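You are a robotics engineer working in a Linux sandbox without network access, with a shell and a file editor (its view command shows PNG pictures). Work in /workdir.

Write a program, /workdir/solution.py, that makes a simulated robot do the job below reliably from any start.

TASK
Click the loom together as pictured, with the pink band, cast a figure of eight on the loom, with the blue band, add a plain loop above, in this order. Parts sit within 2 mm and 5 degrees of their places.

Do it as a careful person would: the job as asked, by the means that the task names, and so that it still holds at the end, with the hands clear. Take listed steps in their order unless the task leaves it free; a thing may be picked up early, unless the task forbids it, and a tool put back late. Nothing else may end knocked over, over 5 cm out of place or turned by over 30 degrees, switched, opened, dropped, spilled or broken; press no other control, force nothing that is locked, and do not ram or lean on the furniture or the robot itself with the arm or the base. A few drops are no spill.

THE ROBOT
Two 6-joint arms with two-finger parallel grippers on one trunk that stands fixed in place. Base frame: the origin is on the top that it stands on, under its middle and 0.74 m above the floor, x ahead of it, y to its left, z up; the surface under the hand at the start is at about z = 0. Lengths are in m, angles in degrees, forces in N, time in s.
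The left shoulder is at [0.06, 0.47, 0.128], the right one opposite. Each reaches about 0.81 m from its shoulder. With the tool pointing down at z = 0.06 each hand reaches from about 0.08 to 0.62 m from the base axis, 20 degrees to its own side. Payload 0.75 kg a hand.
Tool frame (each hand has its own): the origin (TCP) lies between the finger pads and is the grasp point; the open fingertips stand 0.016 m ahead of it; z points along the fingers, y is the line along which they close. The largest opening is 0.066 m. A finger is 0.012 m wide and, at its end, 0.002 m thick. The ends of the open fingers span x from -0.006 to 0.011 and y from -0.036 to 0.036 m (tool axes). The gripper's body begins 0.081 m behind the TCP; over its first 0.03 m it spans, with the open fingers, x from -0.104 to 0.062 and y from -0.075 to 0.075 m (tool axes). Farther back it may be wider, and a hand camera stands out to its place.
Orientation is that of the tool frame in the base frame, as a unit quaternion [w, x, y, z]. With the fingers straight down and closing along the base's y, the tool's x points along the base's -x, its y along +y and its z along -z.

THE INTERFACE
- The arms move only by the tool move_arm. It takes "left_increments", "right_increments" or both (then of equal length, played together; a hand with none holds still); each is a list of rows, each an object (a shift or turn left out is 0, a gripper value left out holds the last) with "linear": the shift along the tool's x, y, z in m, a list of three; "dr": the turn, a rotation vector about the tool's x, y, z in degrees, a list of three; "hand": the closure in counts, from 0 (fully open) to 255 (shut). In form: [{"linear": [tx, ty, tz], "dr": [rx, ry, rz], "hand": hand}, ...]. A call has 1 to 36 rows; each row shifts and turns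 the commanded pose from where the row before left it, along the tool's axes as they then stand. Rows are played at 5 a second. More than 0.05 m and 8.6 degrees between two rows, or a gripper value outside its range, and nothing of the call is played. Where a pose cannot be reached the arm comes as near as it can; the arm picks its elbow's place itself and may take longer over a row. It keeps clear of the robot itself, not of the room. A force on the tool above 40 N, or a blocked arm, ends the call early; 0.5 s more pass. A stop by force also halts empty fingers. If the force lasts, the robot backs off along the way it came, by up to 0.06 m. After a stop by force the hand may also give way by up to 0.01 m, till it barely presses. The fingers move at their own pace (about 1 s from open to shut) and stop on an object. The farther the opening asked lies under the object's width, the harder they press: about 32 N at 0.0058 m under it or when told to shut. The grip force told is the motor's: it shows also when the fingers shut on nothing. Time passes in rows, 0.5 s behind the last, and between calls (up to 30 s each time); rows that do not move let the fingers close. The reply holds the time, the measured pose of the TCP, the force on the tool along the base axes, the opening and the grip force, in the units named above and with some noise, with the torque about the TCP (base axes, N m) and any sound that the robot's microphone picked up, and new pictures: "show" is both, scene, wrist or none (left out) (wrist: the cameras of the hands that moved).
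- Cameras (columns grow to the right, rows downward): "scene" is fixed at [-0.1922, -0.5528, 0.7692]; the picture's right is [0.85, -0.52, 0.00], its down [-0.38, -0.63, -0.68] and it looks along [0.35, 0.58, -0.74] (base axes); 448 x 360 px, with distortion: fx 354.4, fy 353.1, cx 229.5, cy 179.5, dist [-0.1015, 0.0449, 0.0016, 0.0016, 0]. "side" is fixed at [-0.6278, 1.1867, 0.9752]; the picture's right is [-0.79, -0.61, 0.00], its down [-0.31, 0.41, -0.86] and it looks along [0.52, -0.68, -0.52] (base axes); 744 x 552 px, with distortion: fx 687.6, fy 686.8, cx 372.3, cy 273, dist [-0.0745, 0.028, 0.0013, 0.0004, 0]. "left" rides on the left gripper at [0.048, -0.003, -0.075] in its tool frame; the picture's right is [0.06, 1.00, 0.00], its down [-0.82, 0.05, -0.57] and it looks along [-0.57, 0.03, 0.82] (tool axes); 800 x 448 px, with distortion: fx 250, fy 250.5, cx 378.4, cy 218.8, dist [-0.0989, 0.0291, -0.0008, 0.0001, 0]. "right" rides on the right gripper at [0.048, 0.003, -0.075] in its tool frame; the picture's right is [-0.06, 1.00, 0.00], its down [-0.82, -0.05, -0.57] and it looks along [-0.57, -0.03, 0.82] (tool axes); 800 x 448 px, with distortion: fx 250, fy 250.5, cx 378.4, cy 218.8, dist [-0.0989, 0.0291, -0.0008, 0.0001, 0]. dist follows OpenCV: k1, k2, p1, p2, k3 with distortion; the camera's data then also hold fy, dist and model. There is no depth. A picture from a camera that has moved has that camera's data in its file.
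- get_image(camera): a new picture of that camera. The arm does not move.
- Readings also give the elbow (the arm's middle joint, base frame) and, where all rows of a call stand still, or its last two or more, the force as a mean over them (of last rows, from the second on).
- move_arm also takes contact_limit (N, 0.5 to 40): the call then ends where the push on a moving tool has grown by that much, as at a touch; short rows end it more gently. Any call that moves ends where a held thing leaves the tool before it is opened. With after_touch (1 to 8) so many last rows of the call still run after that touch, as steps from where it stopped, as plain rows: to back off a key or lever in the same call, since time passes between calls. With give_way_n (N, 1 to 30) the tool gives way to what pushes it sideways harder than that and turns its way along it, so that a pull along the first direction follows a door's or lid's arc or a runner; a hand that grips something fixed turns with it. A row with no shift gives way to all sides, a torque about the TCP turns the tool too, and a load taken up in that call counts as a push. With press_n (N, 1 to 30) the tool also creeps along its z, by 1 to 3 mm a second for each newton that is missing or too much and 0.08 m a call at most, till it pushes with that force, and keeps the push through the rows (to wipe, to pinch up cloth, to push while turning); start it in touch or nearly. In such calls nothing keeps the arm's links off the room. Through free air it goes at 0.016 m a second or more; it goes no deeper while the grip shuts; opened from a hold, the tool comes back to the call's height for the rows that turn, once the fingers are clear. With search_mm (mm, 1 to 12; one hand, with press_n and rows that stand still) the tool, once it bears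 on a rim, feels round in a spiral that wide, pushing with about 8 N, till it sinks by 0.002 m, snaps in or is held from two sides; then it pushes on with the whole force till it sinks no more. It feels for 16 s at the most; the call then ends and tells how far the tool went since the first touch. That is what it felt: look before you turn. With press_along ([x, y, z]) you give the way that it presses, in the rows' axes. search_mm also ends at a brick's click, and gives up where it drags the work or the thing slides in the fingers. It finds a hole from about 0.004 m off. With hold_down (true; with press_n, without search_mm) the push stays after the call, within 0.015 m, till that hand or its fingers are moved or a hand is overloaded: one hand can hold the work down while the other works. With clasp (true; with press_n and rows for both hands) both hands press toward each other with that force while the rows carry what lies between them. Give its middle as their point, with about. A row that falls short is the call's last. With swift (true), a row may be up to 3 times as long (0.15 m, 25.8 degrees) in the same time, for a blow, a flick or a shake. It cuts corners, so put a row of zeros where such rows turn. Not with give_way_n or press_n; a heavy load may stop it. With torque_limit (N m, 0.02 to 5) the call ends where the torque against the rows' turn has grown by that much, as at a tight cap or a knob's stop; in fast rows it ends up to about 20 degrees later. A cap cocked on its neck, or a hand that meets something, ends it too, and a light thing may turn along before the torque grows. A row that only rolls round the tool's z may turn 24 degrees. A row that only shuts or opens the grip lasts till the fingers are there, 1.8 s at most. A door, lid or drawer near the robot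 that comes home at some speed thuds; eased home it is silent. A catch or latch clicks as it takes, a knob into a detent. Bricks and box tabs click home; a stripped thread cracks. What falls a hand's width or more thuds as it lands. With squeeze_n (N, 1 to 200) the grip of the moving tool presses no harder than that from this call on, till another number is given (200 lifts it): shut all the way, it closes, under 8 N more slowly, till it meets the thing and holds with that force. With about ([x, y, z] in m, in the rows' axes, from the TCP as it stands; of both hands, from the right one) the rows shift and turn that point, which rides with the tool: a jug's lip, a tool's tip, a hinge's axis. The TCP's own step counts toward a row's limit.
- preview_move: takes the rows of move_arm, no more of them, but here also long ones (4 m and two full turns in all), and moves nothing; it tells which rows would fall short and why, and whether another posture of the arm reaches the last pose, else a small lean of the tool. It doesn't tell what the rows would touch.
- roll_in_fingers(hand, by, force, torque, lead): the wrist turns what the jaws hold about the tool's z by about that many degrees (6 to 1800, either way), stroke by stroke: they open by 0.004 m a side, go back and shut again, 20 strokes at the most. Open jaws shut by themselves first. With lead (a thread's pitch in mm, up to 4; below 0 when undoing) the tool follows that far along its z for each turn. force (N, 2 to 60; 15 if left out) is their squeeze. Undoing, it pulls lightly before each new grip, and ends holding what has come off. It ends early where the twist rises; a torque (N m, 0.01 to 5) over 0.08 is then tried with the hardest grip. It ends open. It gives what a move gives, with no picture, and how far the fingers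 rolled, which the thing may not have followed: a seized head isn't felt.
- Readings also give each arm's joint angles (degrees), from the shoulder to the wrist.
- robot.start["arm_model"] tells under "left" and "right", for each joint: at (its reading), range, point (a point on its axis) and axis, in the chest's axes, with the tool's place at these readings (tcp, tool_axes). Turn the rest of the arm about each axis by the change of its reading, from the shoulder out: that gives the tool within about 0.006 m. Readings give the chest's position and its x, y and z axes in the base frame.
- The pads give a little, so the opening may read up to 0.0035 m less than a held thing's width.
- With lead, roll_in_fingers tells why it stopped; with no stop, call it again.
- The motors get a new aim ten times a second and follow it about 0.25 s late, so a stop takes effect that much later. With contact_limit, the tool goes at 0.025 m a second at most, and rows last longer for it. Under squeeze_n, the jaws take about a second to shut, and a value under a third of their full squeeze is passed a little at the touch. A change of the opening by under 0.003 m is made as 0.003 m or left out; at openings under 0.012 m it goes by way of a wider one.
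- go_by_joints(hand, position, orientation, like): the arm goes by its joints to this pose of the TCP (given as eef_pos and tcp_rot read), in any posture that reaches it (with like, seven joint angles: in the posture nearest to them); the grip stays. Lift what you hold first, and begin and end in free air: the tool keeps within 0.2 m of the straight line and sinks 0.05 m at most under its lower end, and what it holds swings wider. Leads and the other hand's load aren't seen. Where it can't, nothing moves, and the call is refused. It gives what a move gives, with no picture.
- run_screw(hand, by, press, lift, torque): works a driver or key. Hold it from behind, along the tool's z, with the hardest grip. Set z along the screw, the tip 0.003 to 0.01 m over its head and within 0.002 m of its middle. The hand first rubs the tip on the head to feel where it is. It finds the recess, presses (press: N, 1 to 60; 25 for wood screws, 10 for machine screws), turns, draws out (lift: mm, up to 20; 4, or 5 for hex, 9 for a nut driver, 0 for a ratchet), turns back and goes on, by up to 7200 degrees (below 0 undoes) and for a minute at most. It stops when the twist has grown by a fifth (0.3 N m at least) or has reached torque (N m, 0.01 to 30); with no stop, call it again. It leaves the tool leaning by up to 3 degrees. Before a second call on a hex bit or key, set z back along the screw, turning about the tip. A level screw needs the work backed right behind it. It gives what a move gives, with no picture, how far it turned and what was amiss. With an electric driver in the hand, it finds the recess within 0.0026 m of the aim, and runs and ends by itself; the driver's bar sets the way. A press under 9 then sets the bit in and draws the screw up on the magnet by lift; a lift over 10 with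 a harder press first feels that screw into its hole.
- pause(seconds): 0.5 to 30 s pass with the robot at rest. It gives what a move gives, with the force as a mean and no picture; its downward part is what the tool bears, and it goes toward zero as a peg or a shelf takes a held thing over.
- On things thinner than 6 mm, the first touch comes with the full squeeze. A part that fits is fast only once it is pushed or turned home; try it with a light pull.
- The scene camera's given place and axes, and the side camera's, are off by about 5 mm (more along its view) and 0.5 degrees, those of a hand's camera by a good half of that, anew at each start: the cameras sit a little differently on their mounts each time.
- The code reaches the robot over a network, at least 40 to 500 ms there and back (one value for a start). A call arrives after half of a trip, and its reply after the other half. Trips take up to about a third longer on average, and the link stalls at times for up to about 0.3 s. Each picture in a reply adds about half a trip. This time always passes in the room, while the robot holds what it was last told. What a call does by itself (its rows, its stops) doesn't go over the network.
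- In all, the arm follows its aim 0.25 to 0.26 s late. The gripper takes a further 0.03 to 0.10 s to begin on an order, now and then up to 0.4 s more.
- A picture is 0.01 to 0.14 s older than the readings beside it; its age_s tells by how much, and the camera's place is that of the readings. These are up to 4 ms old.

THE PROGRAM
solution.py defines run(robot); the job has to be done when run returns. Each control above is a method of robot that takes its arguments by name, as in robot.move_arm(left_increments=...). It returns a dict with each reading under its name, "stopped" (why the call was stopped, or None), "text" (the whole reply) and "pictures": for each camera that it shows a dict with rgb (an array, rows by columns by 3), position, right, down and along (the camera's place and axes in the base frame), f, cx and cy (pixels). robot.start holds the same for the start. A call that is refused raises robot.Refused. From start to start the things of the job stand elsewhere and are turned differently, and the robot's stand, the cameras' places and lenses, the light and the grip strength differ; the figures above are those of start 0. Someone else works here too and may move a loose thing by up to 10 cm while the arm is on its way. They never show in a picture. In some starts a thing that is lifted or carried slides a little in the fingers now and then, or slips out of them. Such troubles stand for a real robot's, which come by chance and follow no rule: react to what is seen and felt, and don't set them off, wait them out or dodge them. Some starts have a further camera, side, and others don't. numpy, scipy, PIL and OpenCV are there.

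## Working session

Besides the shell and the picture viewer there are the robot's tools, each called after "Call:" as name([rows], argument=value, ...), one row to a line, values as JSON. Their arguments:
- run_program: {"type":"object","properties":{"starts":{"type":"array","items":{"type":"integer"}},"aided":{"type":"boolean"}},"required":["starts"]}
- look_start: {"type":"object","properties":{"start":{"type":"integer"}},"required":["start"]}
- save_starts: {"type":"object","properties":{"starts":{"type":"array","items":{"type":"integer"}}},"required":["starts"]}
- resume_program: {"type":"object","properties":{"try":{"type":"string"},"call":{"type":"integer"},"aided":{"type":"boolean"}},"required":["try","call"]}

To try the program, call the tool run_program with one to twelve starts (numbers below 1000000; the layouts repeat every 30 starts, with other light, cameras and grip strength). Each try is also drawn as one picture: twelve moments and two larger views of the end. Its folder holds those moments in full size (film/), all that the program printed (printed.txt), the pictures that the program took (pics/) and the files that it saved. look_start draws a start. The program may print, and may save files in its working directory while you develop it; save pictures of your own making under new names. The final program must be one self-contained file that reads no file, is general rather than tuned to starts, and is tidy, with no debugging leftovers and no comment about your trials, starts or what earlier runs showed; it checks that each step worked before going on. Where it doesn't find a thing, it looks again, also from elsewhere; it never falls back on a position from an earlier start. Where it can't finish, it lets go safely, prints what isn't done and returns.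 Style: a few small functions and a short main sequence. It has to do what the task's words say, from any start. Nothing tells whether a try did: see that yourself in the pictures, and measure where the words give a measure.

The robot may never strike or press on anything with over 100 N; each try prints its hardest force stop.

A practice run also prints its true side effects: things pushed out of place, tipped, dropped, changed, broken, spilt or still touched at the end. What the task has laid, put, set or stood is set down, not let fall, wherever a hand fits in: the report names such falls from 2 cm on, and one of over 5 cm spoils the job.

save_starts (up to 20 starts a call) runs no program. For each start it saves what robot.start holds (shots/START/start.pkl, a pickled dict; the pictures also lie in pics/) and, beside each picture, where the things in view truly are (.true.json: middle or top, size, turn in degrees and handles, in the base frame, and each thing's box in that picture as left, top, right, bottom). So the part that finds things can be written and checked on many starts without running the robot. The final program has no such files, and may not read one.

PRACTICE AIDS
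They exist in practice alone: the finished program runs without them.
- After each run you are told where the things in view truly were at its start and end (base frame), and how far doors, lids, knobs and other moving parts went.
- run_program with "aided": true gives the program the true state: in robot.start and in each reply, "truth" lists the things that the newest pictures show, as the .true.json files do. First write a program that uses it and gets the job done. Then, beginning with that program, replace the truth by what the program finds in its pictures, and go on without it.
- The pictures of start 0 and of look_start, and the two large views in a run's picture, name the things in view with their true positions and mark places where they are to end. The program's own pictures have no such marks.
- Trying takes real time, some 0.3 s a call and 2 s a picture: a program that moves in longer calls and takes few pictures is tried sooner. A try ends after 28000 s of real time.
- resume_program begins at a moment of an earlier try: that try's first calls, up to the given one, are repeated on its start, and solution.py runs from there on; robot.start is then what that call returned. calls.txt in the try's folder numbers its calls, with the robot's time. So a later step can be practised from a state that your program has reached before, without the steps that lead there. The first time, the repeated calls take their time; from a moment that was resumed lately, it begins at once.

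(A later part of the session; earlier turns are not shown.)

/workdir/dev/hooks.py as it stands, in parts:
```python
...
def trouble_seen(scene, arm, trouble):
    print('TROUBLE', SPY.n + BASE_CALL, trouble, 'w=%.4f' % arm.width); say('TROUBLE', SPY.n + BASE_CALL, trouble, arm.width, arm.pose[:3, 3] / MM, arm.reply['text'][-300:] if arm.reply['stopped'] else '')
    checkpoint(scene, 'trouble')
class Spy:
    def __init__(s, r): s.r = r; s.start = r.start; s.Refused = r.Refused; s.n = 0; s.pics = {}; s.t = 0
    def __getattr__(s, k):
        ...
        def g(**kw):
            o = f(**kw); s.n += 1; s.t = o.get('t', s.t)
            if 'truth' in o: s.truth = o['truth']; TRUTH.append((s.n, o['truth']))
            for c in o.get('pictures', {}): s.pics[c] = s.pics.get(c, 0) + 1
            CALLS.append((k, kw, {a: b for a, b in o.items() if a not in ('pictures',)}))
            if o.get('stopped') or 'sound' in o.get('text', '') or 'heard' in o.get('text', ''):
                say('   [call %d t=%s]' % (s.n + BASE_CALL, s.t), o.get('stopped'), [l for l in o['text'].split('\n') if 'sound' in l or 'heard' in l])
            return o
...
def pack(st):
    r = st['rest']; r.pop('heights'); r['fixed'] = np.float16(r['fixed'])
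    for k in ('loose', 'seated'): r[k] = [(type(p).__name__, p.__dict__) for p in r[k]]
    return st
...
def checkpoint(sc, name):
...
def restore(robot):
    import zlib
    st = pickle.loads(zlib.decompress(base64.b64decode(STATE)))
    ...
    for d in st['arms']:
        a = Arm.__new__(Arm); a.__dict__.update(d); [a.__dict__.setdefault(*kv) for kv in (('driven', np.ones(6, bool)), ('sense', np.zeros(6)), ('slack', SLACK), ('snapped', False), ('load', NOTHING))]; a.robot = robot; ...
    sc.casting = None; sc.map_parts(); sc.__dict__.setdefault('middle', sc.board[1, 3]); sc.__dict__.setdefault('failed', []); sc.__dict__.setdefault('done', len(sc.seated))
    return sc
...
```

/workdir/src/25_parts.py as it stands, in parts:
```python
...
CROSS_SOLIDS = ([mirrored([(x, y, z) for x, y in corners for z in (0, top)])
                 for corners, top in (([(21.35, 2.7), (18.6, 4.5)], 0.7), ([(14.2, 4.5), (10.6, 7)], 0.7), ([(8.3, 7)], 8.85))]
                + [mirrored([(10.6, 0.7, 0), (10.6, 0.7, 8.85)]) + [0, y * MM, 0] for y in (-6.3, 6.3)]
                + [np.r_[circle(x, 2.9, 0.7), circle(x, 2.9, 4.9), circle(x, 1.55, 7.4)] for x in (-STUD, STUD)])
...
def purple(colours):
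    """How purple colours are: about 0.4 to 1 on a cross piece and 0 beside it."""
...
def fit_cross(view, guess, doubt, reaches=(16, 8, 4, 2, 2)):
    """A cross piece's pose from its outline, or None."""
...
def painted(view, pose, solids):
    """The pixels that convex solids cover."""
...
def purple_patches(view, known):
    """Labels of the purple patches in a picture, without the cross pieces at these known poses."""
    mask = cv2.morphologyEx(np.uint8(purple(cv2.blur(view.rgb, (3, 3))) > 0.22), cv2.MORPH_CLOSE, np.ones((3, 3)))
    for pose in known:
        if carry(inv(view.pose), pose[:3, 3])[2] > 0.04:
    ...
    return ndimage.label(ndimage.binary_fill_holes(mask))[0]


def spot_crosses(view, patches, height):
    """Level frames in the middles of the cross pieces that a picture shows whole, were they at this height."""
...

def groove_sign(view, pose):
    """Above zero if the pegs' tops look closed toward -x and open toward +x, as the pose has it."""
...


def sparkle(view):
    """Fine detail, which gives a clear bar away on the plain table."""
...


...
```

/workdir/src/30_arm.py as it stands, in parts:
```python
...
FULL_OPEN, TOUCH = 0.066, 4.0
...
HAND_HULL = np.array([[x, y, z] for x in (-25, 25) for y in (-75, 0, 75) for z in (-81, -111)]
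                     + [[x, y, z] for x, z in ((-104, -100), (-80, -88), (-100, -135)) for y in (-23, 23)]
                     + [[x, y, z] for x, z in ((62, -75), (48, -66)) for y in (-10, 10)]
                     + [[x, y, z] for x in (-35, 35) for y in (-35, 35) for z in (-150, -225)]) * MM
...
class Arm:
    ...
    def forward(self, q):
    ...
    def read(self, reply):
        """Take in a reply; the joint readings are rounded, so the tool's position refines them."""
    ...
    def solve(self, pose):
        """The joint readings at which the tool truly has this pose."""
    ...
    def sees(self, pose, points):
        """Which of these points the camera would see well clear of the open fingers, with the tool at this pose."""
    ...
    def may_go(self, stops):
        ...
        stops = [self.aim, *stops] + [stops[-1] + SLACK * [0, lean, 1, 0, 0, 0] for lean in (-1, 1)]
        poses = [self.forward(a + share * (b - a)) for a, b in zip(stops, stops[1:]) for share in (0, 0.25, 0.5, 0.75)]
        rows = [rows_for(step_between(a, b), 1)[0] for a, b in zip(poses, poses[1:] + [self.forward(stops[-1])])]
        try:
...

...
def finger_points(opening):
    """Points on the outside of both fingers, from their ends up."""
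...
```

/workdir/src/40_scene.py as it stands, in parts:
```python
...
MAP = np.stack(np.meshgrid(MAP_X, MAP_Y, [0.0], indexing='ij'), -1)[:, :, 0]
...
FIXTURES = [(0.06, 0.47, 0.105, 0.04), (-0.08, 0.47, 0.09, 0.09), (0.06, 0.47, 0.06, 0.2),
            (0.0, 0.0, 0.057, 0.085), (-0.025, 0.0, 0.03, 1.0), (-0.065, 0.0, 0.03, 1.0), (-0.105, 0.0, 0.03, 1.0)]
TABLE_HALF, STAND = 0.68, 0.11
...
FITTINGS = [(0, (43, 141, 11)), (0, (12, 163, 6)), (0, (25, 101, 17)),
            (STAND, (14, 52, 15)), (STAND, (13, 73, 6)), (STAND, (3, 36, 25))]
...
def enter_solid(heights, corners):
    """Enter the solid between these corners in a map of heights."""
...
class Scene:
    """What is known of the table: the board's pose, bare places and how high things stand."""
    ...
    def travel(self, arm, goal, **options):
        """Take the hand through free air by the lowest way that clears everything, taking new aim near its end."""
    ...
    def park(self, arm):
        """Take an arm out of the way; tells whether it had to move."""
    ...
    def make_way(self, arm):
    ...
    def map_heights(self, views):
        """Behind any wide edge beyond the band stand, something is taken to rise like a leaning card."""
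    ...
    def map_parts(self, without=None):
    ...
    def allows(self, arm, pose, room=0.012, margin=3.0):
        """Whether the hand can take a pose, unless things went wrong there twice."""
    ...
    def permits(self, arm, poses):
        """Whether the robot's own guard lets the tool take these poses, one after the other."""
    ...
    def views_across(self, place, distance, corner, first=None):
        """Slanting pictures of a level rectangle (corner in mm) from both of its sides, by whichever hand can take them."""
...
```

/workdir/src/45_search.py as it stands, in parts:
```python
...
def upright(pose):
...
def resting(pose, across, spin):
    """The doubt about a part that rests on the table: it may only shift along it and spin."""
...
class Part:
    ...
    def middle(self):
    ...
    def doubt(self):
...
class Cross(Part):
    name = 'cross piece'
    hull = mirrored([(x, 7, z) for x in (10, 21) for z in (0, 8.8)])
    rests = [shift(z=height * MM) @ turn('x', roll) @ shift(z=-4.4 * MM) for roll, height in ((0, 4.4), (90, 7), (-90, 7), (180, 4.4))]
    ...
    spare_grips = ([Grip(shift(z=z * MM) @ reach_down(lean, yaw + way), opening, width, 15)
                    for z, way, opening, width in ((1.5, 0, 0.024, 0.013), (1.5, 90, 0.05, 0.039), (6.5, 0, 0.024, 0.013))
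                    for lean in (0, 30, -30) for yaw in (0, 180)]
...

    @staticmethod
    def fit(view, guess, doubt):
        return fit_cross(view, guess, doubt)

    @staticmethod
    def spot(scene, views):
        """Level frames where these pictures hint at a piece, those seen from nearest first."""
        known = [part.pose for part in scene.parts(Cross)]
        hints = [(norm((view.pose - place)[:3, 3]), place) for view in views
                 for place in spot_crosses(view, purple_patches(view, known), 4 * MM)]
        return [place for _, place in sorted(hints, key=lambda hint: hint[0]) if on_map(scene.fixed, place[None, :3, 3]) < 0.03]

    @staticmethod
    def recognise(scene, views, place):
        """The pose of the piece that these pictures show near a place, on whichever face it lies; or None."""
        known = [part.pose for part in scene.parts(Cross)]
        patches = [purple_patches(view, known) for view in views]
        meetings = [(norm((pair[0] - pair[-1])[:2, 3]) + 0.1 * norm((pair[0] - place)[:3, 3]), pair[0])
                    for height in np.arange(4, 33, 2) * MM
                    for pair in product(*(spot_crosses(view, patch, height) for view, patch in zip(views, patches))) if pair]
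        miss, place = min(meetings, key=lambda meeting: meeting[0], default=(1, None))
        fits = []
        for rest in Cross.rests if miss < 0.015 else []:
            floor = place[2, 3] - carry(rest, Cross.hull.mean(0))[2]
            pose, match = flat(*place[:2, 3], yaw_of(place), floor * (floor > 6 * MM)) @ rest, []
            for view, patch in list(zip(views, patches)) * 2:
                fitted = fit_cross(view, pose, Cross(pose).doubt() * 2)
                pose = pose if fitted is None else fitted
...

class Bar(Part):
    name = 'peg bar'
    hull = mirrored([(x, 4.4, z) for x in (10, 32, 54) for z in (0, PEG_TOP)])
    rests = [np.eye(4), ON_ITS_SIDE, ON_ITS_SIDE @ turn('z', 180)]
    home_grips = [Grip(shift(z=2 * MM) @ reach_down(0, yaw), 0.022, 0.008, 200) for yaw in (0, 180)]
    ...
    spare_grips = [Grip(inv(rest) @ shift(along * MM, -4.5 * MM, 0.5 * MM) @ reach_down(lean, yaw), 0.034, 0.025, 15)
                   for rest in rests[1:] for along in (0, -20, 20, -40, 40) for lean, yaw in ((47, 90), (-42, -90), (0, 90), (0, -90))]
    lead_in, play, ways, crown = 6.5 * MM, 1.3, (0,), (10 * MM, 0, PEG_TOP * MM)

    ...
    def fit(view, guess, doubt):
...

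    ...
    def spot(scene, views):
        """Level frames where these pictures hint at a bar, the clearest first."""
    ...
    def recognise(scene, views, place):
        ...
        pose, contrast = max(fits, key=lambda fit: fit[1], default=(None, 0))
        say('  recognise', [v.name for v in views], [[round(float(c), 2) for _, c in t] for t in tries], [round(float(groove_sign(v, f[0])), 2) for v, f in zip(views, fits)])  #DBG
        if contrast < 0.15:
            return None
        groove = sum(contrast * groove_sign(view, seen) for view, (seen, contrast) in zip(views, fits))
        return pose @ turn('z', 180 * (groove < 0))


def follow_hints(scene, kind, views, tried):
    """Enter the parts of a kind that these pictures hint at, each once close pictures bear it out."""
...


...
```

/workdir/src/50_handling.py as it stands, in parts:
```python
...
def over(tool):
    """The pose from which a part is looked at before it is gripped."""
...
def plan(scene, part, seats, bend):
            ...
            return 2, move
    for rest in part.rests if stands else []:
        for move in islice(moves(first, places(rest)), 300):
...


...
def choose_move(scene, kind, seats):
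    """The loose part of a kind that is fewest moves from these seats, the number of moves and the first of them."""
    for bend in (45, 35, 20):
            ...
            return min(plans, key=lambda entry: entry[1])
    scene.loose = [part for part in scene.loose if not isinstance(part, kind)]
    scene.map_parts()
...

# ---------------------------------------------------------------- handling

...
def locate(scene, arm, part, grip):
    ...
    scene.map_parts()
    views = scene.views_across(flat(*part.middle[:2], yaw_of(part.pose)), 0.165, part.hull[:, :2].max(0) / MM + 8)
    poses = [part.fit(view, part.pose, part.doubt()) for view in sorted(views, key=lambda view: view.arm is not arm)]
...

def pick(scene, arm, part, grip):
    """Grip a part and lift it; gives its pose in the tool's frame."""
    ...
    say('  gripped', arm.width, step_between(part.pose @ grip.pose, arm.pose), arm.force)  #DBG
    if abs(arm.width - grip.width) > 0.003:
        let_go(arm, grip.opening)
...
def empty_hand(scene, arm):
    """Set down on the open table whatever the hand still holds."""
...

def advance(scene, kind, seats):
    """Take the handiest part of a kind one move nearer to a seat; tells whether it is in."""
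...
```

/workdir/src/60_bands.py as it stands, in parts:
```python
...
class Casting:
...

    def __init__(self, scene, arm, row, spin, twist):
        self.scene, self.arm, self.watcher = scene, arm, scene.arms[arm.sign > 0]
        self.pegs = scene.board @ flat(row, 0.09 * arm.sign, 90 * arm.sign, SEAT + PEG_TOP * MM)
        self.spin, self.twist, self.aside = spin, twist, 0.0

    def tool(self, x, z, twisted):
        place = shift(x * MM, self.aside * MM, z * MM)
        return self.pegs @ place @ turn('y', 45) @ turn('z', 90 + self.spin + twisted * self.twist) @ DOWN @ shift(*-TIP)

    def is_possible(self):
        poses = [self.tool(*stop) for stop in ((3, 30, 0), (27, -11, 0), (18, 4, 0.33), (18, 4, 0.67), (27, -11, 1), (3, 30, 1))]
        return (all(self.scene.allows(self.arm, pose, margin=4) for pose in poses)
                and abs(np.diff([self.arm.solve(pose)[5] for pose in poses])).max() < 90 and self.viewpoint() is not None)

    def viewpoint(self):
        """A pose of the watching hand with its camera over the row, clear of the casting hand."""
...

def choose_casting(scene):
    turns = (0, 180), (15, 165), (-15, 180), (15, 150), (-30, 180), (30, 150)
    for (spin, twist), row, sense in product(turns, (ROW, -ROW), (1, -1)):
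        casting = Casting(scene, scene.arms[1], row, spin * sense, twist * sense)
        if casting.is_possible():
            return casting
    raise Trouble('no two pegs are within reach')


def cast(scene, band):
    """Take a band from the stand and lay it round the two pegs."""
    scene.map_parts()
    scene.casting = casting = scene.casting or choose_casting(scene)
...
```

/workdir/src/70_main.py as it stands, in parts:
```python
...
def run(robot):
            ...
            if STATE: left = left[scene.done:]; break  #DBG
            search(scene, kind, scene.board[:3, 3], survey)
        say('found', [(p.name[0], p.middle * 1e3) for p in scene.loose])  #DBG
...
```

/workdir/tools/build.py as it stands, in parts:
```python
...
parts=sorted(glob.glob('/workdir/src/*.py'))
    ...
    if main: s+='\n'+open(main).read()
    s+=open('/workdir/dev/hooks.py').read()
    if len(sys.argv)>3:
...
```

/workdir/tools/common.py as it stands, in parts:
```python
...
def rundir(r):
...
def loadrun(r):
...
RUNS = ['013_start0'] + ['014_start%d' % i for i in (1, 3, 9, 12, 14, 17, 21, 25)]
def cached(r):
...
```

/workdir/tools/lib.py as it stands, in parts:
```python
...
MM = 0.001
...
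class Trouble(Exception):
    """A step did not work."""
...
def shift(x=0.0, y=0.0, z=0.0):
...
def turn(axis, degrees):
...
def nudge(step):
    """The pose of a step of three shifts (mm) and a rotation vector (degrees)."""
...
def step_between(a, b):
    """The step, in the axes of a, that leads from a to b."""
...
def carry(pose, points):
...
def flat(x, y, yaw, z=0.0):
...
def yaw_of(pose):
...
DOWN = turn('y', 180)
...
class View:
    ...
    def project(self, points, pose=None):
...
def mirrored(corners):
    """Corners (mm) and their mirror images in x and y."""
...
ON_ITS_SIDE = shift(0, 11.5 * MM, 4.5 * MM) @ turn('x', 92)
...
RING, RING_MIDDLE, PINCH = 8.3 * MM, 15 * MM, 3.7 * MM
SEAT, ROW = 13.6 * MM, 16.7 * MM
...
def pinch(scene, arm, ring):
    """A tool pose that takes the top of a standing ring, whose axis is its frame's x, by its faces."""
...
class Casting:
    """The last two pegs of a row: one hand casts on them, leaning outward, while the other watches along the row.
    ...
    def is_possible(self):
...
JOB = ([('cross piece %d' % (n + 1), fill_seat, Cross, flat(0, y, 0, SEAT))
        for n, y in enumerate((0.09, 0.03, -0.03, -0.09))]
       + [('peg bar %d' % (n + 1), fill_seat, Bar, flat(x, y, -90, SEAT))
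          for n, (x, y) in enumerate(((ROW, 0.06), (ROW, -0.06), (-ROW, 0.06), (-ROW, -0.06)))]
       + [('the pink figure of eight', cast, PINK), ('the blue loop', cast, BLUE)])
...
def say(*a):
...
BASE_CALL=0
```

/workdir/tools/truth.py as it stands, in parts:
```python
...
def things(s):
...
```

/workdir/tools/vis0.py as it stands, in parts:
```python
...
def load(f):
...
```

View /workdir/v/a.png

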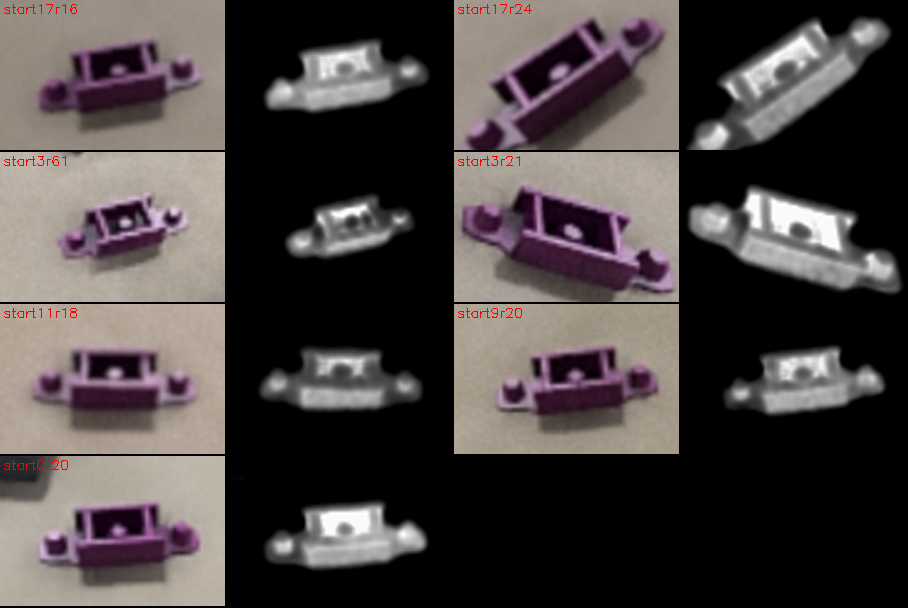

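```bash
cd /workdir; python - <<'E'
p='src/25_parts.py'; s=open(p).read()
s=s.replace('''    mask = cv2.morphologyEx(np.uint8(purple(cv2.blur(view.rgb, (3, 3))) > 0.22), cv2.MORPH_CLOSE, np.ones((3, 3)))
''','''    colour = purple(cv2.blur(view.rgb, (3, 3)))
    mask = ndimage.binary_closing(ndimage.binary_propagation(colour > 0.25, mask=colour > 0.1), np.ones((3, 3)))
''')
a=s.index("def groove_sign("); b=s.index("def sparkle(")
s=s[:a]+s[b:]
open(p,'w').write(s)

p='src/45_search.py'; s=open(p).read()
a=s.index("    @staticmethod\n    def recognise(scene, views, place):\n        \"\"\"The pose of the piece"); b=s.index("class Bar(Part):")
s=s[:a]+'''    @staticmethod
    def recognise(scene, views, place):
        """The pose of the piece that these pictures show near a place, on whichever face it lies; or None."""
        def fitted(view, patches, guess):
            pose = fit_cross(view, guess, [8, 8, 8, 2, 2, 2] + resting(guess, 0, 8))
            if pose is not None and Cross(pose).floor < 5 * MM:
                pose = fit_cross(view, flat(*Cross(pose).middle[:2], yaw_of(pose)) @ rest, resting(guess, 5, 5))
            if pose is None:
                return 0, None
            model = painted(view, pose, CROSS_SOLIDS)
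            seen = np.isin(patches, patches[model]) & (patches > 0)
            return (model & seen).sum() / (model | seen).sum(), pose

        sights, known = [], [part.pose for part in scene.parts(Cross)]
        for view in views:
            patches = purple_patches(view, known)
            spots = sorted(spot_crosses(view, patches, 4 * MM), key=lambda spot: norm((spot - place)[:3, 3]))
            sights += [(view, patches, shift(z=-4 * MM) @ spot) for spot in spots[:1] if norm((spot - place)[:3, 3]) < 0.045]
        tries = []
        for rest in Cross.rests:
            tries.append([fitted(view, patches, spot @ rest) for view, patches, spot in sights])
        say('  recognise', [v.name for v, _, _ in sights], [[round(float(c), 2) for c, _ in t] for t in tries])  #DBG
        match, pose = max(max(tries, key=lambda fits: sum(match for match, _ in fits)), key=lambda fit: fit[0], default=(0, None))
        return pose if match > 0.7 else None


'''+s[b:]
s=s.replace('''        say('  recognise', [v.name for v in views], [[round(float(c), 2) for _, c in t] for t in tries], [round(float(groove_sign(v, f[0])), 2) for v, f in zip(views, fits)])  #DBG
        if contrast < 0.15:
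            return None
        groove = sum(contrast * groove_sign(view, seen) for view, (seen, contrast) in zip(views, fits))
        return pose @ turn('z', 180 * (groove < 0))
''','''        say('  recognise', [v.name for v in views], [[round(float(c), 2) for _, c in t] for t in tries])  #DBG
        return pose if contrast > 0.15 else None
''')
open(p,'w').write(s)
E
python tools/build.py lib
cat > tools/t67.py <<'E'
"""the cross recognitions of run 041 again, against the truth"""
from common import *
import re, time
out=[]; lib.say=lambda *a: out.append(a)
for d in sorted(glob.glob('/workdir/runs/041*')):
    r=os.path.basename(d)
    if not os.path.exists(d+'/log.pkl'): continue
    log,V=loadrun(r); lines=open(d+'/dbg.txt').read().split('\n'); sc=Scene.__new__(Scene); sc.loose=sc.seated=[]
    for a,b in zip(lines,lines[1:]):
        if a.startswith('  recognise') and '[[' not in a:
            names=re.findall(r"'(\w+)'",a); x,y,yaw=np.array(re.findall(r'[-\d.]+',b)[:3],float)
            if not names: continue
            pose=Cross.recognise(sc,[V[n] for n in names],flat(x*MM,y*MM,yaw,0.004))
            T=[t for n,T in log['truth'] if n==V[names[0]].call for t in T if t['name']=='cross piece']
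            t=min(T,key=lambda t:norm(np.array(t['centre'][:2])-[x*MM,y*MM])) if T else None
            e=None if pose is None or t is None else (Cross(pose).middle-t['centre'])/MM
            if '-v' in sys.argv or pose is None or not upright(pose) or t is None or norm(e)>4: print(r[9:],round(x),round(y),out[-1][1],out[-1][2],e,None if pose is None else pose[2,2].round(1))
            else: M=np.mean(out[-1][2],1); print('ok%d'%round(100*(M[0]-M[1:].max())),end=' ')
E
python tools/t67.py | cut -c1-260
```

```text
ok18 0 349 -40 [] [[], [], [], []] None None
ok15 0 60 -320 ['r21', 'r22'] [[0.91, 0.94], [0.64, 0.85], [0.86, 0.67], [0.64, 0.65]] [-2.59  3.11 -0.61] 1.0
ok8 10 298 -176 ['r15', 'r16'] [[0.89, 0.9], [0.61, 0.84], [0.81, 0.63], [0.61, 0.62]] [ 4.07  0.22 -0.6 ] 1.0
10 212 -291 ['r17', 'r18'] [[0.9, 0.93], [0.62, 0.83], [0.82, 0.59], [0.62, 0.59]] [ 4.53  0.78 -0.61] 1.0
ok17 ok19 ok22 ok16 ok17 ok17 ok17 ok7 ok18 ok19 ok15 ok14 ok16 ok16 ok15 ok17 ok16 ok15 ok13 ok11 ok12 ok15 ok15 ok17 3 366 -221 ['r17', 'r18'] [[0.93, 0.9], [0.65, 0.84], [0.86, 0.6], [0.65, 0.61]] [ 5.14  0.2  -0.61] 1.0
3 405 -318 ['r19', 'r20'] [[0.92, 0.9], [0.65, 0.85], [0.85, 0.62], [0.66, 0.62]] [ 5.01 -1.45 -0.6 ] 1.0
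ok16 ok14 ok14 ok16 ok16 4 354 -154 ['r17', 'r18'] [[0.93, 0.94], [0.63, 0.84], [0.85, 0.61], [0.63, 0.62]] [-3.94 -1.69 -0.61] 1.0
ok17 ok16 ok16 ok18 ok18 5 380 141 ['l15', 'l16'] [[0.9, 0.9], [0.62, 0.82], [0.84, 0.62], [0.63, 0.64]] [-4.63 -1.46 -0.6 ] 1.0
5 424 -177 ['r19', 'r20'] [[0.83, 0.93], [0.65, 0.87], [0.78, 0.61], [0.68, 0.61]] [-5.12  0.71 -0.6 ] 1.0
ok17 ok19 6 387 86 ['l15'] [[0.91], [0.5], [0.82], [0.63]] [-0.23  4.48 -0.61] 1.0
ok16 8 297 -433 ['r15', 'r16'] [[0.94, 0.93], [0.63, 0.87], [0.86, 0.64], [0.63, 0.64]] [-3.68 -1.58 -0.61] 1.0
ok17 8 91 -176 ['r19'] [[0.94], [0.65], [0.86], [0.65]] [-5.41  1.09 -0.61] 1.0
8 289 -263 ['r21', 'r22'] [[0.95, 0.91], [0.6, 0.87], [0.84, 0.64], [0.6, 0.63]] [-4.44  0.46 -0.61] 1.0
8 93 -178 ['r59', 'r60'] [[0.93, 0.91], [0.65, 0.85], [0.87, 0.66], [0.65, 0.65]] [-4.75  0.53 -0.61] 1.0
9 175 -334 ['r15', 'r16'] [[0.92, 0.93], [0.59, 0.85], [0.82, 0.0], [0.58, 0.0]] [-8.12 -1.12 -0.6 ] 1.0
9 208 -208 ['r17', 'r18'] [[0.89, 0.92], [0.61, 0.83], [0.81, 0.58], [0.61, 0.59]] [-6.67 -2.04 -0.61] 1.0
9 265 -158 ['r19', 'r20'] [[0.92, 0.8], [0.66, 0.74], [0.85, 0.61], [0.63, 0.61]] [-5.57 -1.28 -0.61] 1.0
ok16 
```

```bash
cd /workdir; python - <<'E'
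p='src/45_search.py'; s=open(p).read()
a=s.index("def follow_hints(")
s=s[:a]+'''def enter_part(scene, kind, pose, last):
    """Enter a part as loose.  Its ends look alike: it is taken to lie on the side, or else to point the way, that it last did."""
    part = kind(max(pose, pose @ turn('z', 180), key=lambda pose: 2 * pose[2, :2] @ last[2, :2] + pose[:3, 0] @ last[:3, 0]))
    if all(norm(part.middle - other.middle) > 0.012 for other in scene.parts(kind)):
        scene.loose.append(part)
        scene.map_parts()


def follow_hints(scene, kind, views, last, tried):
    """Enter the parts of a kind that these pictures hint at, each once it is recognised in them or in closer ones."""
    half, most = kind.hull[:, :2].max(0) / MM, len(tried) + 7 - len(scene.parts(kind))
    for place in kind.spot(scene, views):
        if len(scene.parts(kind)) < 4 and len(tried) < most and all(
                (abs(step_between(other, place)[:2]) > [1.8 * half[0], 16]).any() for other in tried):
            tried.append(place)
            pose = None if kind.clear else kind.recognise(scene, views, place)
            if pose is None:
                pose = kind.recognise(scene, scene.views_across(place, 0.165, half + 8), place)
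            say('  hint', place[:2, 3] / MM, round(yaw_of(place)), None if pose is None else (kind(pose).middle / MM, round(yaw_of(pose)), pose[2, :3]))  #DBG
            if pose is not None:
                enter_part(scene, kind, pose, last)


def search(scene, kind, last, views=()):
    """Find the missing parts of a kind: in these pictures, else round the last pose of one, else outward from there."""
    grid = [np.array(spot) for spot in product((0.0, 0.2, 0.4), (-0.4, -0.2, 0.0, 0.2, 0.4))]
    spots, tried = [last[:2, 3]] + sorted(grid, key=lambda spot: norm(spot - last[:2, 3])), []
    while len(scene.parts(kind)) < 4 and (views or spots):
        say(' search', spots[:1])  #DBG
        follow_hints(scene, kind, views or scene.views_across(flat(*spots.pop(0), 0), 0.25, (60, 60)), last, tried)
        views = ()
'''
s=s.replace("    name = 'cross piece'\n","    name, clear = 'cross piece', False\n").replace("    name = 'peg bar'\n","    name, clear = 'peg bar', True\n")
s=s.replace("rests = [np.eye(4), ON_ITS_SIDE, ON_ITS_SIDE @ turn('z', 180)]","rests = [ON_ITS_SIDE, ON_ITS_SIDE @ turn('z', 180), np.eye(4)]").replace("for rest in rests[1:] for along","for rest in rests[:2] for along")
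s=s.replace("(1.5, 90, 0.05, 0.039)","(1.5, 90, 0.05, 0.04)")
s=s.replace("return pose if match > 0.7 else None","return pose if match > 0.76 else None")
open(p,'w').write(s)

p='src/50_handling.py'; s=open(p).read()
a=s.index("    scene.loose = [part for part in scene.loose if not isinstance(part, kind)]"); b=s.index("# ---------------------------------------------------------------- handling")
s=s[:a]+"    return None\n\n\n"+s[b:]
s=s.replace('''the number of moves and the first of them."""''','''the number of moves and the first of them; or None."""''')
a=s.index("    views = scene.views_across(flat(*part.middle[:2]"); b=s.index("def pick(")
s=s[:a]+'''    views = scene.views_across(flat(*part.middle[:2], yaw_of(part.pose)), 0.165, part.hull[:, :2].max(0) / MM + 8, arm)
    poses = [pose for pose in (part.fit(view, part.pose, part.doubt()) for view in views) if pose is not None]
    say('  across', [(v.name, float(v.count)) for v in views], [step_between(part.pose, pose)[:3] for pose in poses])  #DBG
    if not poses:
        raise Trouble('a %s was not where it had been' % part.name)
    pose = poses[0] @ nudge(step_between(poses[0], poses[-1]) / 2)
    scene.make_way(arm)
    scene.map_parts(without=part)
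    scene.travel(arm, over(pose @ grip.pose), opening=grip.opening)
    return pose


'''+s[b:]
s=s.replace("if abs(arm.width - grip.width) > 0.003:","if abs(arm.width - grip.width) > 0.0035:")
a=s.index("def advance(")
s=s[:a]+'''def recover(scene, arm, part, grip):
    """After a move has failed: note where, put down what the hand holds and find the part again."""
    scene.failed.append((arm, arm.pose))
    carried = len(arm.load)
    empty_hand(scene, arm)
    held = arm.pose @ inv(grip.pose)
    scene.loose.remove(part)
    scene.map_parts()
    search(scene, type(part), flat(*held[:2, 3], yaw_of(held)) if carried else part.pose)


def advance(scene, part, count, move):
    """Make the first of so many moves that take a part to its seat; tells whether it is in."""
    arm, grip, goal = move
    say(part.name, count, arm.side, part.pose[:2, 3] / MM, '->', goal[:2, 3] / MM, np.round(yaw_of(goal)), 'tilt', np.round(np.degrees(np.arccos(-(part.pose @ grip.pose)[2, 2]))), 'J3', arm.solve(part.pose @ grip.pose)[2].round(), SPY.n + BASE_CALL)  #DBG
    try:
        scene.map_parts()
        scene.make_way(arm)
        scene.map_parts(without=part)
        (click_in if count == 1 else put_down)(scene, arm, part, grip, pick(scene, arm, part, grip), goal)
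    except Trouble:
        trouble_seen(scene, arm, __import__('sys').exc_info()[1])  #DBG
        recover(scene, arm, part, grip)
    scene.map_parts()
    if part not in scene.seated: checkpoint(scene, 'put down')  #DBG
    return part in scene.seated


def fill_seat(scene, kind, seat):
    """Click a part of a kind into a seat; with none in reach, look for them all anew."""
    seats = [scene.board @ seat @ turn('z', yaw) for yaw in kind.ways]
    for _ in range(14):
        choice = choose_move(scene, kind, seats)
        if choice is None:
            say('NO PLAN', [p.middle / MM for p in scene.loose if isinstance(p, kind)]); checkpoint(scene, 'no plan')  #DBG
            loose = [part for part in scene.loose if isinstance(part, kind)]
            scene.loose, scene.failed = [part for part in scene.loose if part not in loose], []
            scene.map_parts()
            search(scene, kind, loose[0].pose if loose else scene.board @ kind.rests[0])
            choice = choose_move(scene, kind, seats)
        if choice is None:
            raise Trouble('no %s is within reach' % kind.name)
        if advance(scene, *choice):
            return
    raise Trouble('no %s could be brought to its seat' % kind.name)
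'''
s=s.replace("    for rest in part.rests if stands else []:","    for rest in sorted(part.rests, key=upright, reverse=True) if stands else []:")
open(p,'w').write(s)

p='src/70_main.py'; s=open(p).read()
s=s.replace("search(scene, kind, scene.board[:3, 3], survey)","search(scene, kind, scene.board @ kind.rests[0], survey)")
open(p,'w').write(s)

p='src/60_bands.py'; s=open(p).read()
s=s.replace(".max() < 90 and self.viewpoint() is not None)",".max() < 90 and self.viewpoint() is not None\n                and self.scene.permits(self.arm, poses + [self.tool(38, z, roll) for roll in (1, 0.5, 0) for z in (-5, 20)]))")
open(p,'w').write(s)
p='dev/hooks.py'; s=open(p).read()
s=s.replace("r = st['rest']; r.pop('heights');","r = st['rest']; r.pop('heights'); r['failed'] = [];")
s=s.replace("sc.__dict__.setdefault('middle', sc.board[1, 3]); ","")
s=s.replace("    checkpoint(scene, 'trouble')\n","    checkpoint(scene, 'trouble'); EXTRA['troubles'] = EXTRA.get('troubles', 0) + 1\n    if EXTRA['troubles'] > 6: raise SystemExit('too many troubles')\n")
s=s.replace("            o = f(**kw); s.n += 1;","            if s.t > 4200: raise SystemExit('too long')\n            o = f(**kw); s.n += 1;")
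open(p,'w').write(s)
E
python tools/build.py lib; grep -n "^def over" -B3 -A3 src/50_handling.py | head -3
cat > tools/t69.py <<'E'
"""crosses straight from the survey"""
from common import *
from truth import things
import time
out=[]; lib.say=lambda *a: out.append(a)
for r in [os.path.basename(d) for d in sorted(glob.glob('/workdir/runs/041*')+glob.glob('/workdir/runs/037*'))]+RUNS:
    if not os.path.exists(rundir(r)+'/log.pkl'): continue
    T=things(int(r.split('start')[1]))
    if r in RUNS: log,V,sc,views=cached(r)
    else:
        log,V=loadrun(r); sc=Scene.__new__(Scene); sc.loose=[];sc.seated=[]; sc.board=flat(*[t for t in T if t['name']=='loom board'][0]['centre'][:2],0)
    views=list(V.values())[:12]; sc.map_heights(views); close=[]; sc.views_across=lambda p,*a: close.append(p[:2,3]/MM) or []
    out.clear(); t0=time.time(); follow_hints(sc,Cross,views,np.eye(4),[])
    M=[np.mean(o[2],1) for o in out if o[0]=='  recognise' and o[1]]
    print(r,len(sc.loose),[int(upright(p.pose)) for p in sc.loose],[(round(100*m[0]),round(100*m[1:].max())) for m in M],close,'%.0fs'%(time.time()-t0)); del V
E
python tools/t69.py | cut -c1-200
```

```text
2-
3-# ---------------------------------------------------------------- planning
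4-
037_start1 4 [1, 1, 1, 1] [(93, 85), (96, 88), (93, 86), (90, 88)] [] 7s
037_start2 4 [1, 1, 1, 1] [(88, 84), (81, 77), (89, 86), (78, 76)] [] 7s
037_start3 4 [1, 0, 1, 1] [(94, 87), (72, 73), (83, 79), (83, 80)] [] 14s
037_start4 4 [1, 1, 1, 1] [(90, 82), (89, 77), (91, 88), (87, 79)] [] 13s
037_start5 4 [1, 1, 1, 1] [(85, 80), (86, 83), (85, 81), (86, 78)] [] 16s
037_start7 4 [1, 1, 1, 0] [(87, 81), (83, 77), (87, 77), (86, 89)] [] 11s
041_start0 4 [1, 1, 1, 1] [(83, 80), (85, 78), (88, 82), (92, 90)] [] 12s
041_start10 4 [1, 1, 1, 1] [(84, 82), (86, 81), (78, 76), (82, 73)] [] 12s
041_start11 4 [1, 1, 1, 1] [(91, 86), (85, 82), (79, 78), (88, 83)] [] 10s
041_start17 4 [1, 1, 1, 1] [(89, 83), (92, 84), (90, 86), (88, 77)] [] 8s
041_start3 4 [1, 1, 1, 1] [(92, 86), (84, 75), (84, 80), (83, 79)] [] 14s
041_start4 4 [1, 1, 1, 1] [(91, 82), (89, 77), (91, 88), (87, 78)] [] 13s
041_start5 4 [1, 1, 1, 1] [(85, 82), (86, 82), (85, 82), (88, 76)] [] 17s
041_start6 4 [1, 1, 1, 1] [(92, 86), (90, 86), (86, 77), (92, 88)] [] 11s
041_start8 4 [1, 1, 1, 1] [(93, 83), (90, 84), (92, 88), (92, 81)] [] 11s
041_start9 4 [1, 1, 1, 1] [(86, 82), (84, 81), (82, 75), (83, 72)] [] 9s
013_start0 4 [1, 1, 1, 1] [(84, 80), (87, 81), (85, 78), (93, 86)] [] 11s
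014_start1 4 [1, 1, 1, 1] [(92, 84), (94, 88), (92, 84), (90, 90)] [] 8s
014_start3 4 [1, 1, 1, 1] [(94, 86), (85, 71), (84, 79), (84, 79)] [] 14s
014_start9 4 [1, 1, 1, 1] [(86, 79), (85, 82), (82, 76), (83, 72)] [] 10s
014_start12 4 [1, 1, 1, 1] [(93, 84), (92, 80), (92, 77), (89, 84)] [] 11s
014_start14 4 [1, 1, 1, 1] [(87, 81), (92, 84), (92, 83), (91, 77)] [] 12s
014_start17 4 [1, 1, 1, 1] [(89, 84), (86, 84), (91, 80), (88, 75)] [] 9s
014_start21 4 [1, 1, 1, 1] [(90, 79), (81, 78), (86, 83), (80, 80)] [] 14s
014_start25 4 [1, 1, 1, 1] [(89, 82), (82, 81), (84, 82), (81, 79)] [] 18s
```

```bash
cd /workdir; python - <<'E'
p='src/45_search.py'; s=open(p).read()
s=s.replace("            if pose is None:\n                pose = kind.recognise(scene, scene.views_across","            if pose is None or not upright(pose):\n                pose = kind.recognise(scene, scene.views_across")
open(p,'w').write(s)
E
cat > dev/m17.py <<'E'
def run(robot):
    scene = Scene(robot)
    for arm in scene.arms: scene.park(arm)
    for bx, by in product((0.135, 0.185, 0.235, 0.285), (-0.13, -0.08, -0.03, 0.02, 0.07)):
        scene.board = flat(bx, by, 0); scene.sides = [side * max(TABLE_HALF + side * by, 0.62) for side in (-1, 1)]
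        scene.fixed = np.clip(2 * (MAP[..., 0] - bx - 0.185), 0, 0.27)
        for ahead, corner in FITTINGS: enter_solid(scene.fixed, carry(scene.board @ shift(ahead), mirrored([corner])))
        for x, y, radius, top in FIXTURES: scene.fixed[np.hypot(MAP[..., 0] - x, abs(MAP[..., 1]) - y) < radius] = top
        scene.seated = [kind(scene.board @ seat) for _, _, kind, seat in JOB[:8]]; scene.map_parts(); o = []
        for (spin, twist), row, sense in product(((0, 180), (15, 165), (-15, 180), (15, 150), (-30, 180), (30, 150)), (ROW, -ROW), (1, -1)):
            n = SPY.n; c = Casting(scene, scene.arms[1], row, spin * sense, twist * sense); ok = c.is_possible()
            if ok or SPY.n > n: o.append('%s%d/%d%s' % ('' if ok else '!', c.spin, c.twist, 'fn'[row < 0]))
            if sum(x[0] != '!' for x in o) > 3: break
        try: p = pinch(scene, scene.arms[1], scene.board @ shift(STAND, 0.026, RING_MIDDLE)); pk = [scene.permits(scene.arms[1], [shift(z=0.05) @ p, p]), scene.arms[1].solve(p)[2].round()]
        except Trouble: pk = None
        print(bx, by, pk, ' '.join(o))
E
python tools/build.py dev dev/m17.py
```

```text
(no output)
```

Call:
run_program(starts=[0])

```text
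start 0: the program ran to its end; ended at 27 s after 177 calls; force stops 0; side effects: none; picture: runs/042_start0/film.png
truly, at the start (base frame, m): cross piece middle [0.259, -0.112, 0.005], turned -147.0 degrees; cross piece middle [0.063, -0.325, 0.005], turned 63.0 degrees; cross piece middle [0.353, -0.039, 0.005], turned -43.0 degrees; cross piece middle [0.254, -0.192, 0.005], turned 102.0 degrees; peg bar middle [0.09, 0.2, 0.004], turned 172.0 degrees; peg bar middle [0.325, 0.124, 0.004], turned -117.0 degrees; peg bar middle [0.196, 0.273, 0.004], turned -77.0 degrees; peg bar middle [0.254, 0.211, 0.004], turned 84.0 degrees; loom board middle [0.185, -0.03, 0.009], turned -90.0 degrees; cast-on chart middle [0.449, -0.25, 0.089], turned -90.0 degrees; leaflet middle [0.505, 0.191, 0.133], turned -93.0 degrees
truly, at the end (base frame, m): cross piece middle [0.259, -0.112, 0.005], turned -147.0 degrees; cross piece middle [0.063, -0.325, 0.005], turned 63.0 degrees; cross piece middle [0.353, -0.039, 0.005], turned -43.0 degrees; cross piece middle [0.254, -0.192, 0.005], turned 102.0 degrees; peg bar middle [0.09, 0.2, 0.004], turned 172.0 degrees; peg bar middle [0.325, 0.124, 0.004], turned -117.0 degrees; peg bar middle [0.196, 0.273, 0.004], turned -77.0 degrees; peg bar middle [0.254, 0.211, 0.004], turned 84.0 degrees; loom board middle [0.185, -0.03, 0.009], turned -90.0 degrees; cast-on chart middle [0.449, -0.25, 0.089], turned -90.0 degrees; notebook middle [0.485, -0.59, 0.007], turned -82.0 degrees; leaflet middle [0.505, 0.191, 0.133], turned -93.0 degrees
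0.135 -0.13 [True, np.float64(102.0)] 
0.135 -0.08 [True, np.float64(90.0)] 
0.135 -0.03 [True, np.float64(75.0)] 
0.135 0.02 [True, np.float64(74.0)] 
0.135 0.07 [True, np.float64(73.0)] 
0.185 -0.13 [True, np.float64(95.0)] 
0.185 -0.08 [True, np.float64(83.0)] 
0.185 -0.03 [True, np.float64(67.0)] 
0.185 0.02 [True, np.float64(66.0)] 
0.185 0.07 [True, np.float64(65.0)] 
0.235 -0.13 [True, np.float64(87.0)] 
0.235 -0.08 [True, np.float64(74.0)] 
0.235 -0.03 [True, np.float64(73.0)] 
0.235 0.02 [True, np.float64(72.0)] 
0.235 0.07 [True, np.float64(70.0)] 
0.285 -0.13 [True, np.float64(77.0)] 
0.285 -0.08 [True, np.float64(62.0)] 
0.285 -0.03 [True, np.float64(61.0)] 
0.285 0.02 [True, np.float64(60.0)] 
0.285 0.07 [True, np.float64(58.0)] 
cpu 5 calls 26 t 11
```

```bash
cd /workdir; python tools/build.py lib; cat > tools/t70.py <<'E'
from common import *
start=pickle.load(open('/workdir/shots/0/start.pkl','rb'))
class R: start=start
scene=Scene(R)
for bx,by in ((0.185,-0.03),(0.135,-0.13),(0.285,0.07)):
    scene.board = flat(bx, by, 0); scene.sides = [side * max(TABLE_HALF + side * by, 0.62) for side in (-1, 1)]
    scene.fixed = np.clip(2 * (MAP[..., 0] - bx - 0.185), 0, 0.27)
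    for ahead, corner in FITTINGS: enter_solid(scene.fixed, carry(scene.board @ shift(ahead), mirrored([corner])))
    for x, y, radius, top in FIXTURES: scene.fixed[np.hypot(MAP[..., 0] - x, abs(MAP[..., 1]) - y) < radius] = top
    scene.seated = [kind(scene.board @ seat) for _, _, kind, seat in JOB[:8]]; scene.map_parts()
    c=Casting(scene,scene.arms[1],ROW,0,-180); print(c.viewpoint() is not None)
    poses = [c.tool(*stop) for stop in ((3, 30, 0), (27, -11, 0), (18, 4, 0.33), (18, 4, 0.67), (27, -11, 1), (3, 30, 1))]
    print([scene.allows(c.arm,p,margin=4) for p in poses])
    sights = carry(c.pegs, np.array([[x, y, 0] for x in (-10, 28) for y in (-10, 10)]) * MM); w=c.watcher
    for back, tilt, yaw in product((0.03, 0.045, 0.06), (20, 35, 50, 5), (180,)):
        place = shift(-back, 0, 0.11) @ turn('y', -tilt) @ turn('z', yaw) @ DOWN @ shift(*-w.mount[:3, 3]); P=c.pegs@place
        print(back,tilt,yaw,round(carry(place,np.r_[HAND_HULL, finger_points(FULL_OPEN)])[:,0].max()/MM),scene.allows(w,P,0.02,4),w.sees(P,sights)*1,w.open_view.project(sights,P@w.mount).round().ravel())
    break
E
python tools/t70.py
```

```text
True
[np.True_, np.True_, np.True_, np.True_, np.True_, np.True_]
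0.03 20 180 -16 True [1 1 0 0] [400. 104. 351. 101. 407.   3. 355.  -1.]
0.03 35 180 -12 True [1 1 1 1] [395. 174. 349. 172. 398.  91. 354.  88.]
0.03 50 180 13 True [1 1 1 1] [391. 240. 346. 238. 393. 163. 352. 160.]
0.03 5 180 -15 True [1 1 0 0] [ 408.   19.  352.   15.  424. -152.  353. -161.]
0.045 20 180 -31 True [1 1 0 0] [402.  65. 353.  62. 410. -42. 357. -46.]
0.045 35 180 -27 True [1 1 1 1] [396. 141. 351. 138. 400.  60. 356.  57.]
0.045 50 180 -2 True [1 1 1 1] [392. 208. 349. 206. 394. 136. 354. 134.]
0.045 5 180 -30 True [0 0 0 0] [ 412.  -34.  353.  -38.  441. -321.  349. -340.]
0.06 20 180 -46 True [1 1 0 0] [405.  25. 354.  21. 413. -92. 358. -98.]
0.06 35 180 -42 True [1 1 1 1] [398. 108. 353. 105. 401.  29. 358.  26.]
0.06 50 180 -17 True [1 1 1 1] [393. 178. 351. 176. 394. 112. 356. 109.]
0.06 5 180 -45 True [0 0 0 0] [ 419. -102.  353. -108.  492. -797.  335. -858.]
```

```bash
cd /workdir; python - <<'E'
p='src/30_arm.py'; s=open(p).read()
s=s.replace('''        poses = [self.forward(a + share * (b - a)) for a, b in zip(stops, stops[1:]) for share in (0, 0.25, 0.5, 0.75)]
''','''        shares = np.linspace(0, 1, min(36 // (len(stops) - 1), 5), endpoint=False)
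        poses = [self.forward(a + share * (b - a)) for a, b in zip(stops, stops[1:]) for share in shares]
''')
open(p,'w').write(s)
p='src/60_bands.py'; s=open(p).read()
a=s.index("        poses = [self.tool(*stop) for stop in ((3, 30, 0)"); b=s.index("    def viewpoint(self):")
s=s[:a]+'''        stops = (3, 30, 0), (40, 0, 0), (30, -12, 0), (21, 2, 0.33), (21, 2, 0.67), (30, -12, 1), (40, 0, 1), (3, 30, 1)
        poses = [self.tool(*stop) for stop in stops]
        return (all(self.scene.allows(self.arm, pose, margin=4) for pose in poses)
                and abs(np.diff([self.arm.solve(pose)[5] for pose in poses])).max() < 90
                and self.viewpoint() is not None and self.scene.permits(self.arm, poses))

'''+s[b:]
open(p,'w').write(s)
E
python tools/build.py dev dev/m17.py
```

```text
(no output)
```

Call:
run_program(starts=[0])

```text
start 0: the program ran to its end; ended at 20 s after 103 calls; force stops 0; side effects: none; picture: runs/043_start0/film.png
truly, at the start (base frame, m): cross piece middle [0.259, -0.112, 0.005], turned -147.0 degrees; cross piece middle [0.063, -0.325, 0.005], turned 63.0 degrees; cross piece middle [0.353, -0.039, 0.005], turned -43.0 degrees; cross piece middle [0.254, -0.192, 0.005], turned 102.0 degrees; peg bar middle [0.09, 0.2, 0.004], turned 172.0 degrees; peg bar middle [0.325, 0.124, 0.004], turned -117.0 degrees; peg bar middle [0.196, 0.273, 0.004], turned -77.0 degrees; peg bar middle [0.254, 0.211, 0.004], turned 84.0 degrees; loom board middle [0.185, -0.03, 0.009], turned -90.0 degrees; cast-on chart middle [0.449, -0.25, 0.089], turned -90.0 degrees; leaflet middle [0.505, 0.191, 0.133], turned -93.0 degrees
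truly, at the end (base frame, m): cross piece middle [0.259, -0.112, 0.005], turned -147.0 degrees; cross piece middle [0.063, -0.325, 0.005], turned 63.0 degrees; cross piece middle [0.353, -0.039, 0.005], turned -43.0 degrees; cross piece middle [0.254, -0.192, 0.005], turned 102.0 degrees; peg bar middle [0.09, 0.2, 0.004], turned 172.0 degrees; peg bar middle [0.325, 0.124, 0.004], turned -117.0 degrees; peg bar middle [0.196, 0.273, 0.004], turned -77.0 degrees; peg bar middle [0.254, 0.211, 0.004], turned 84.0 degrees; loom board middle [0.185, -0.03, 0.009], turned -90.0 degrees; cast-on chart middle [0.449, -0.25, 0.089], turned -90.0 degrees; notebook middle [0.485, -0.59, 0.007], turned -82.0 degrees; leaflet middle [0.505, 0.191, 0.133], turned -93.0 degrees
0.135 -0.13 [True, np.float64(102.0)] 
0.135 -0.08 [True, np.float64(90.0)] 15/-180f 15/-180n -15/-150f -15/-150n
0.135 -0.03 [True, np.float64(75.0)] 15/-180f -15/-150f 30/-180f
0.135 0.02 [True, np.float64(74.0)] 15/-180f -15/-150f 30/-180f
0.135 0.07 [True, np.float64(73.0)] 30/-180f
0.185 -0.13 [True, np.float64(95.0)] !0/-180f !-15/-165f !15/-180f !-15/-150f !-15/-150n !30/-180f !30/-180n !-30/-150f !-30/-150n
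0.185 -0.08 [True, np.float64(83.0)] 0/-180f 0/-180n -15/-165f -15/-165n
0.185 -0.03 [True, np.float64(67.0)] 0/-180f -15/-165f 15/-180f 15/-180n
0.185 0.02 [True, np.float64(66.0)] 15/-180f 15/-180n -15/-150f -15/-150n
0.185 0.07 [True, np.float64(65.0)] 30/-180f 30/-180n
0.235 -0.13 [True, np.float64(87.0)] 0/-180f !0/-180n -15/-165f !-15/-165n 15/-180f !15/-180n -15/-150f
0.235 -0.08 [True, np.float64(74.0)] 0/-180f 0/-180n -15/-165f -15/-165n
0.235 -0.03 [True, np.float64(73.0)] 0/-180f 0/-180n -15/-165f -15/-165n
0.235 0.02 [True, np.float64(72.0)] 15/-180f 15/-180n -15/-150f -15/-150n
0.235 0.07 [True, np.float64(70.0)] 15/-180f 15/-180n -15/-150f -15/-150n
0.285 -0.13 [True, np.float64(77.0)] 0/-180f 0/-180n -15/-165f -15/-165n
0.285 -0.08 [True, np.float64(62.0)] 0/-180f 0/-180n -15/-165f -15/-165n
0.285 -0.03 [True, np.float64(61.0)] 0/-180f 0/-180n -15/-165f -15/-165n
0.285 0.02 [True, np.float64(60.0)] 15/-180f 15/-180n -15/-150f -15/-150n
0.285 0.07 [True, np.float64(58.0)] 15/-180f 15/-180n -15/-150f -15/-150n
cpu 3 calls 103 t 11
```

```bash
cd /workdir; python - <<'E'
p='src/60_bands.py'; s=open(p).read()
s=s.replace("def __init__(self, scene, arm, row, spin, twist):","def __init__(self, scene, arm, row, lean, spin, twist):")
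s=s.replace("        self.spin, self.twist, self.aside = spin, twist, 0.0\n","        self.lean, self.spin, self.twist, self.aside = lean, spin, twist, 0.0\n")
s=s.replace("place @ turn('y', 45) @ turn('z', 90","place @ self.lean @ turn('z', 90")
a=s.index("def choose_casting("); b=s.index("def cast(")
s=s[:a]+'''def choose_casting(scene):
    """The most even way to cast at the loom's right end, where the pegs' caps overhang against the band's pull."""
    leans = [turn('x', -forward) @ turn('y', outward) for forward, outward in ((0, 45), (12, 42), (20, 38))]
    turns = (0, -180), (15, -180), (-15, -165), (-15, -150), (30, -180)
    for lean, (spin, twist), row in product(leans, turns, (ROW, -ROW)):
        casting = Casting(scene, scene.arms[1], row, lean, spin, twist)
        if casting.is_possible():
            return casting
    raise Trouble('no two pegs are within reach')


'''+s[b:]
open(p,'w').write(s)
s=open('dev/m17.py').read()
s=s.replace("product((0.135, 0.185, 0.235, 0.285), (-0.13, -0.08, -0.03, 0.02, 0.07))","((0.135,-0.13),(0.185,-0.13),(0.135,-0.08),(0.185,-0.08),(0.235,-0.13))")
a=s.index("        for (spin, twist), row, sense"); 
s=s[:a]+'''        for forward, outward in ((0,45),(0,40),(0,35),(8,45),(12,42),(20,38),(-10,45)):
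            o = []
            for (spin, twist), row in product(((0, -180), (15, -180), (-15, -165), (-15, -150)), (ROW,)):
                n = SPY.n; c = Casting(scene, scene.arms[1], row, turn('x', -forward) @ turn('y', outward), spin, twist); ok = c.is_possible()
                if ok or SPY.n > n: o.append('%s%d/%d' % ('' if ok else '!', c.spin, c.twist))
            print(bx, by, forward, outward, ' '.join(o))
'''
open('dev/m17.py','w').write(s)
E
python tools/build.py dev dev/m17.py
```

```text
(no output)
```

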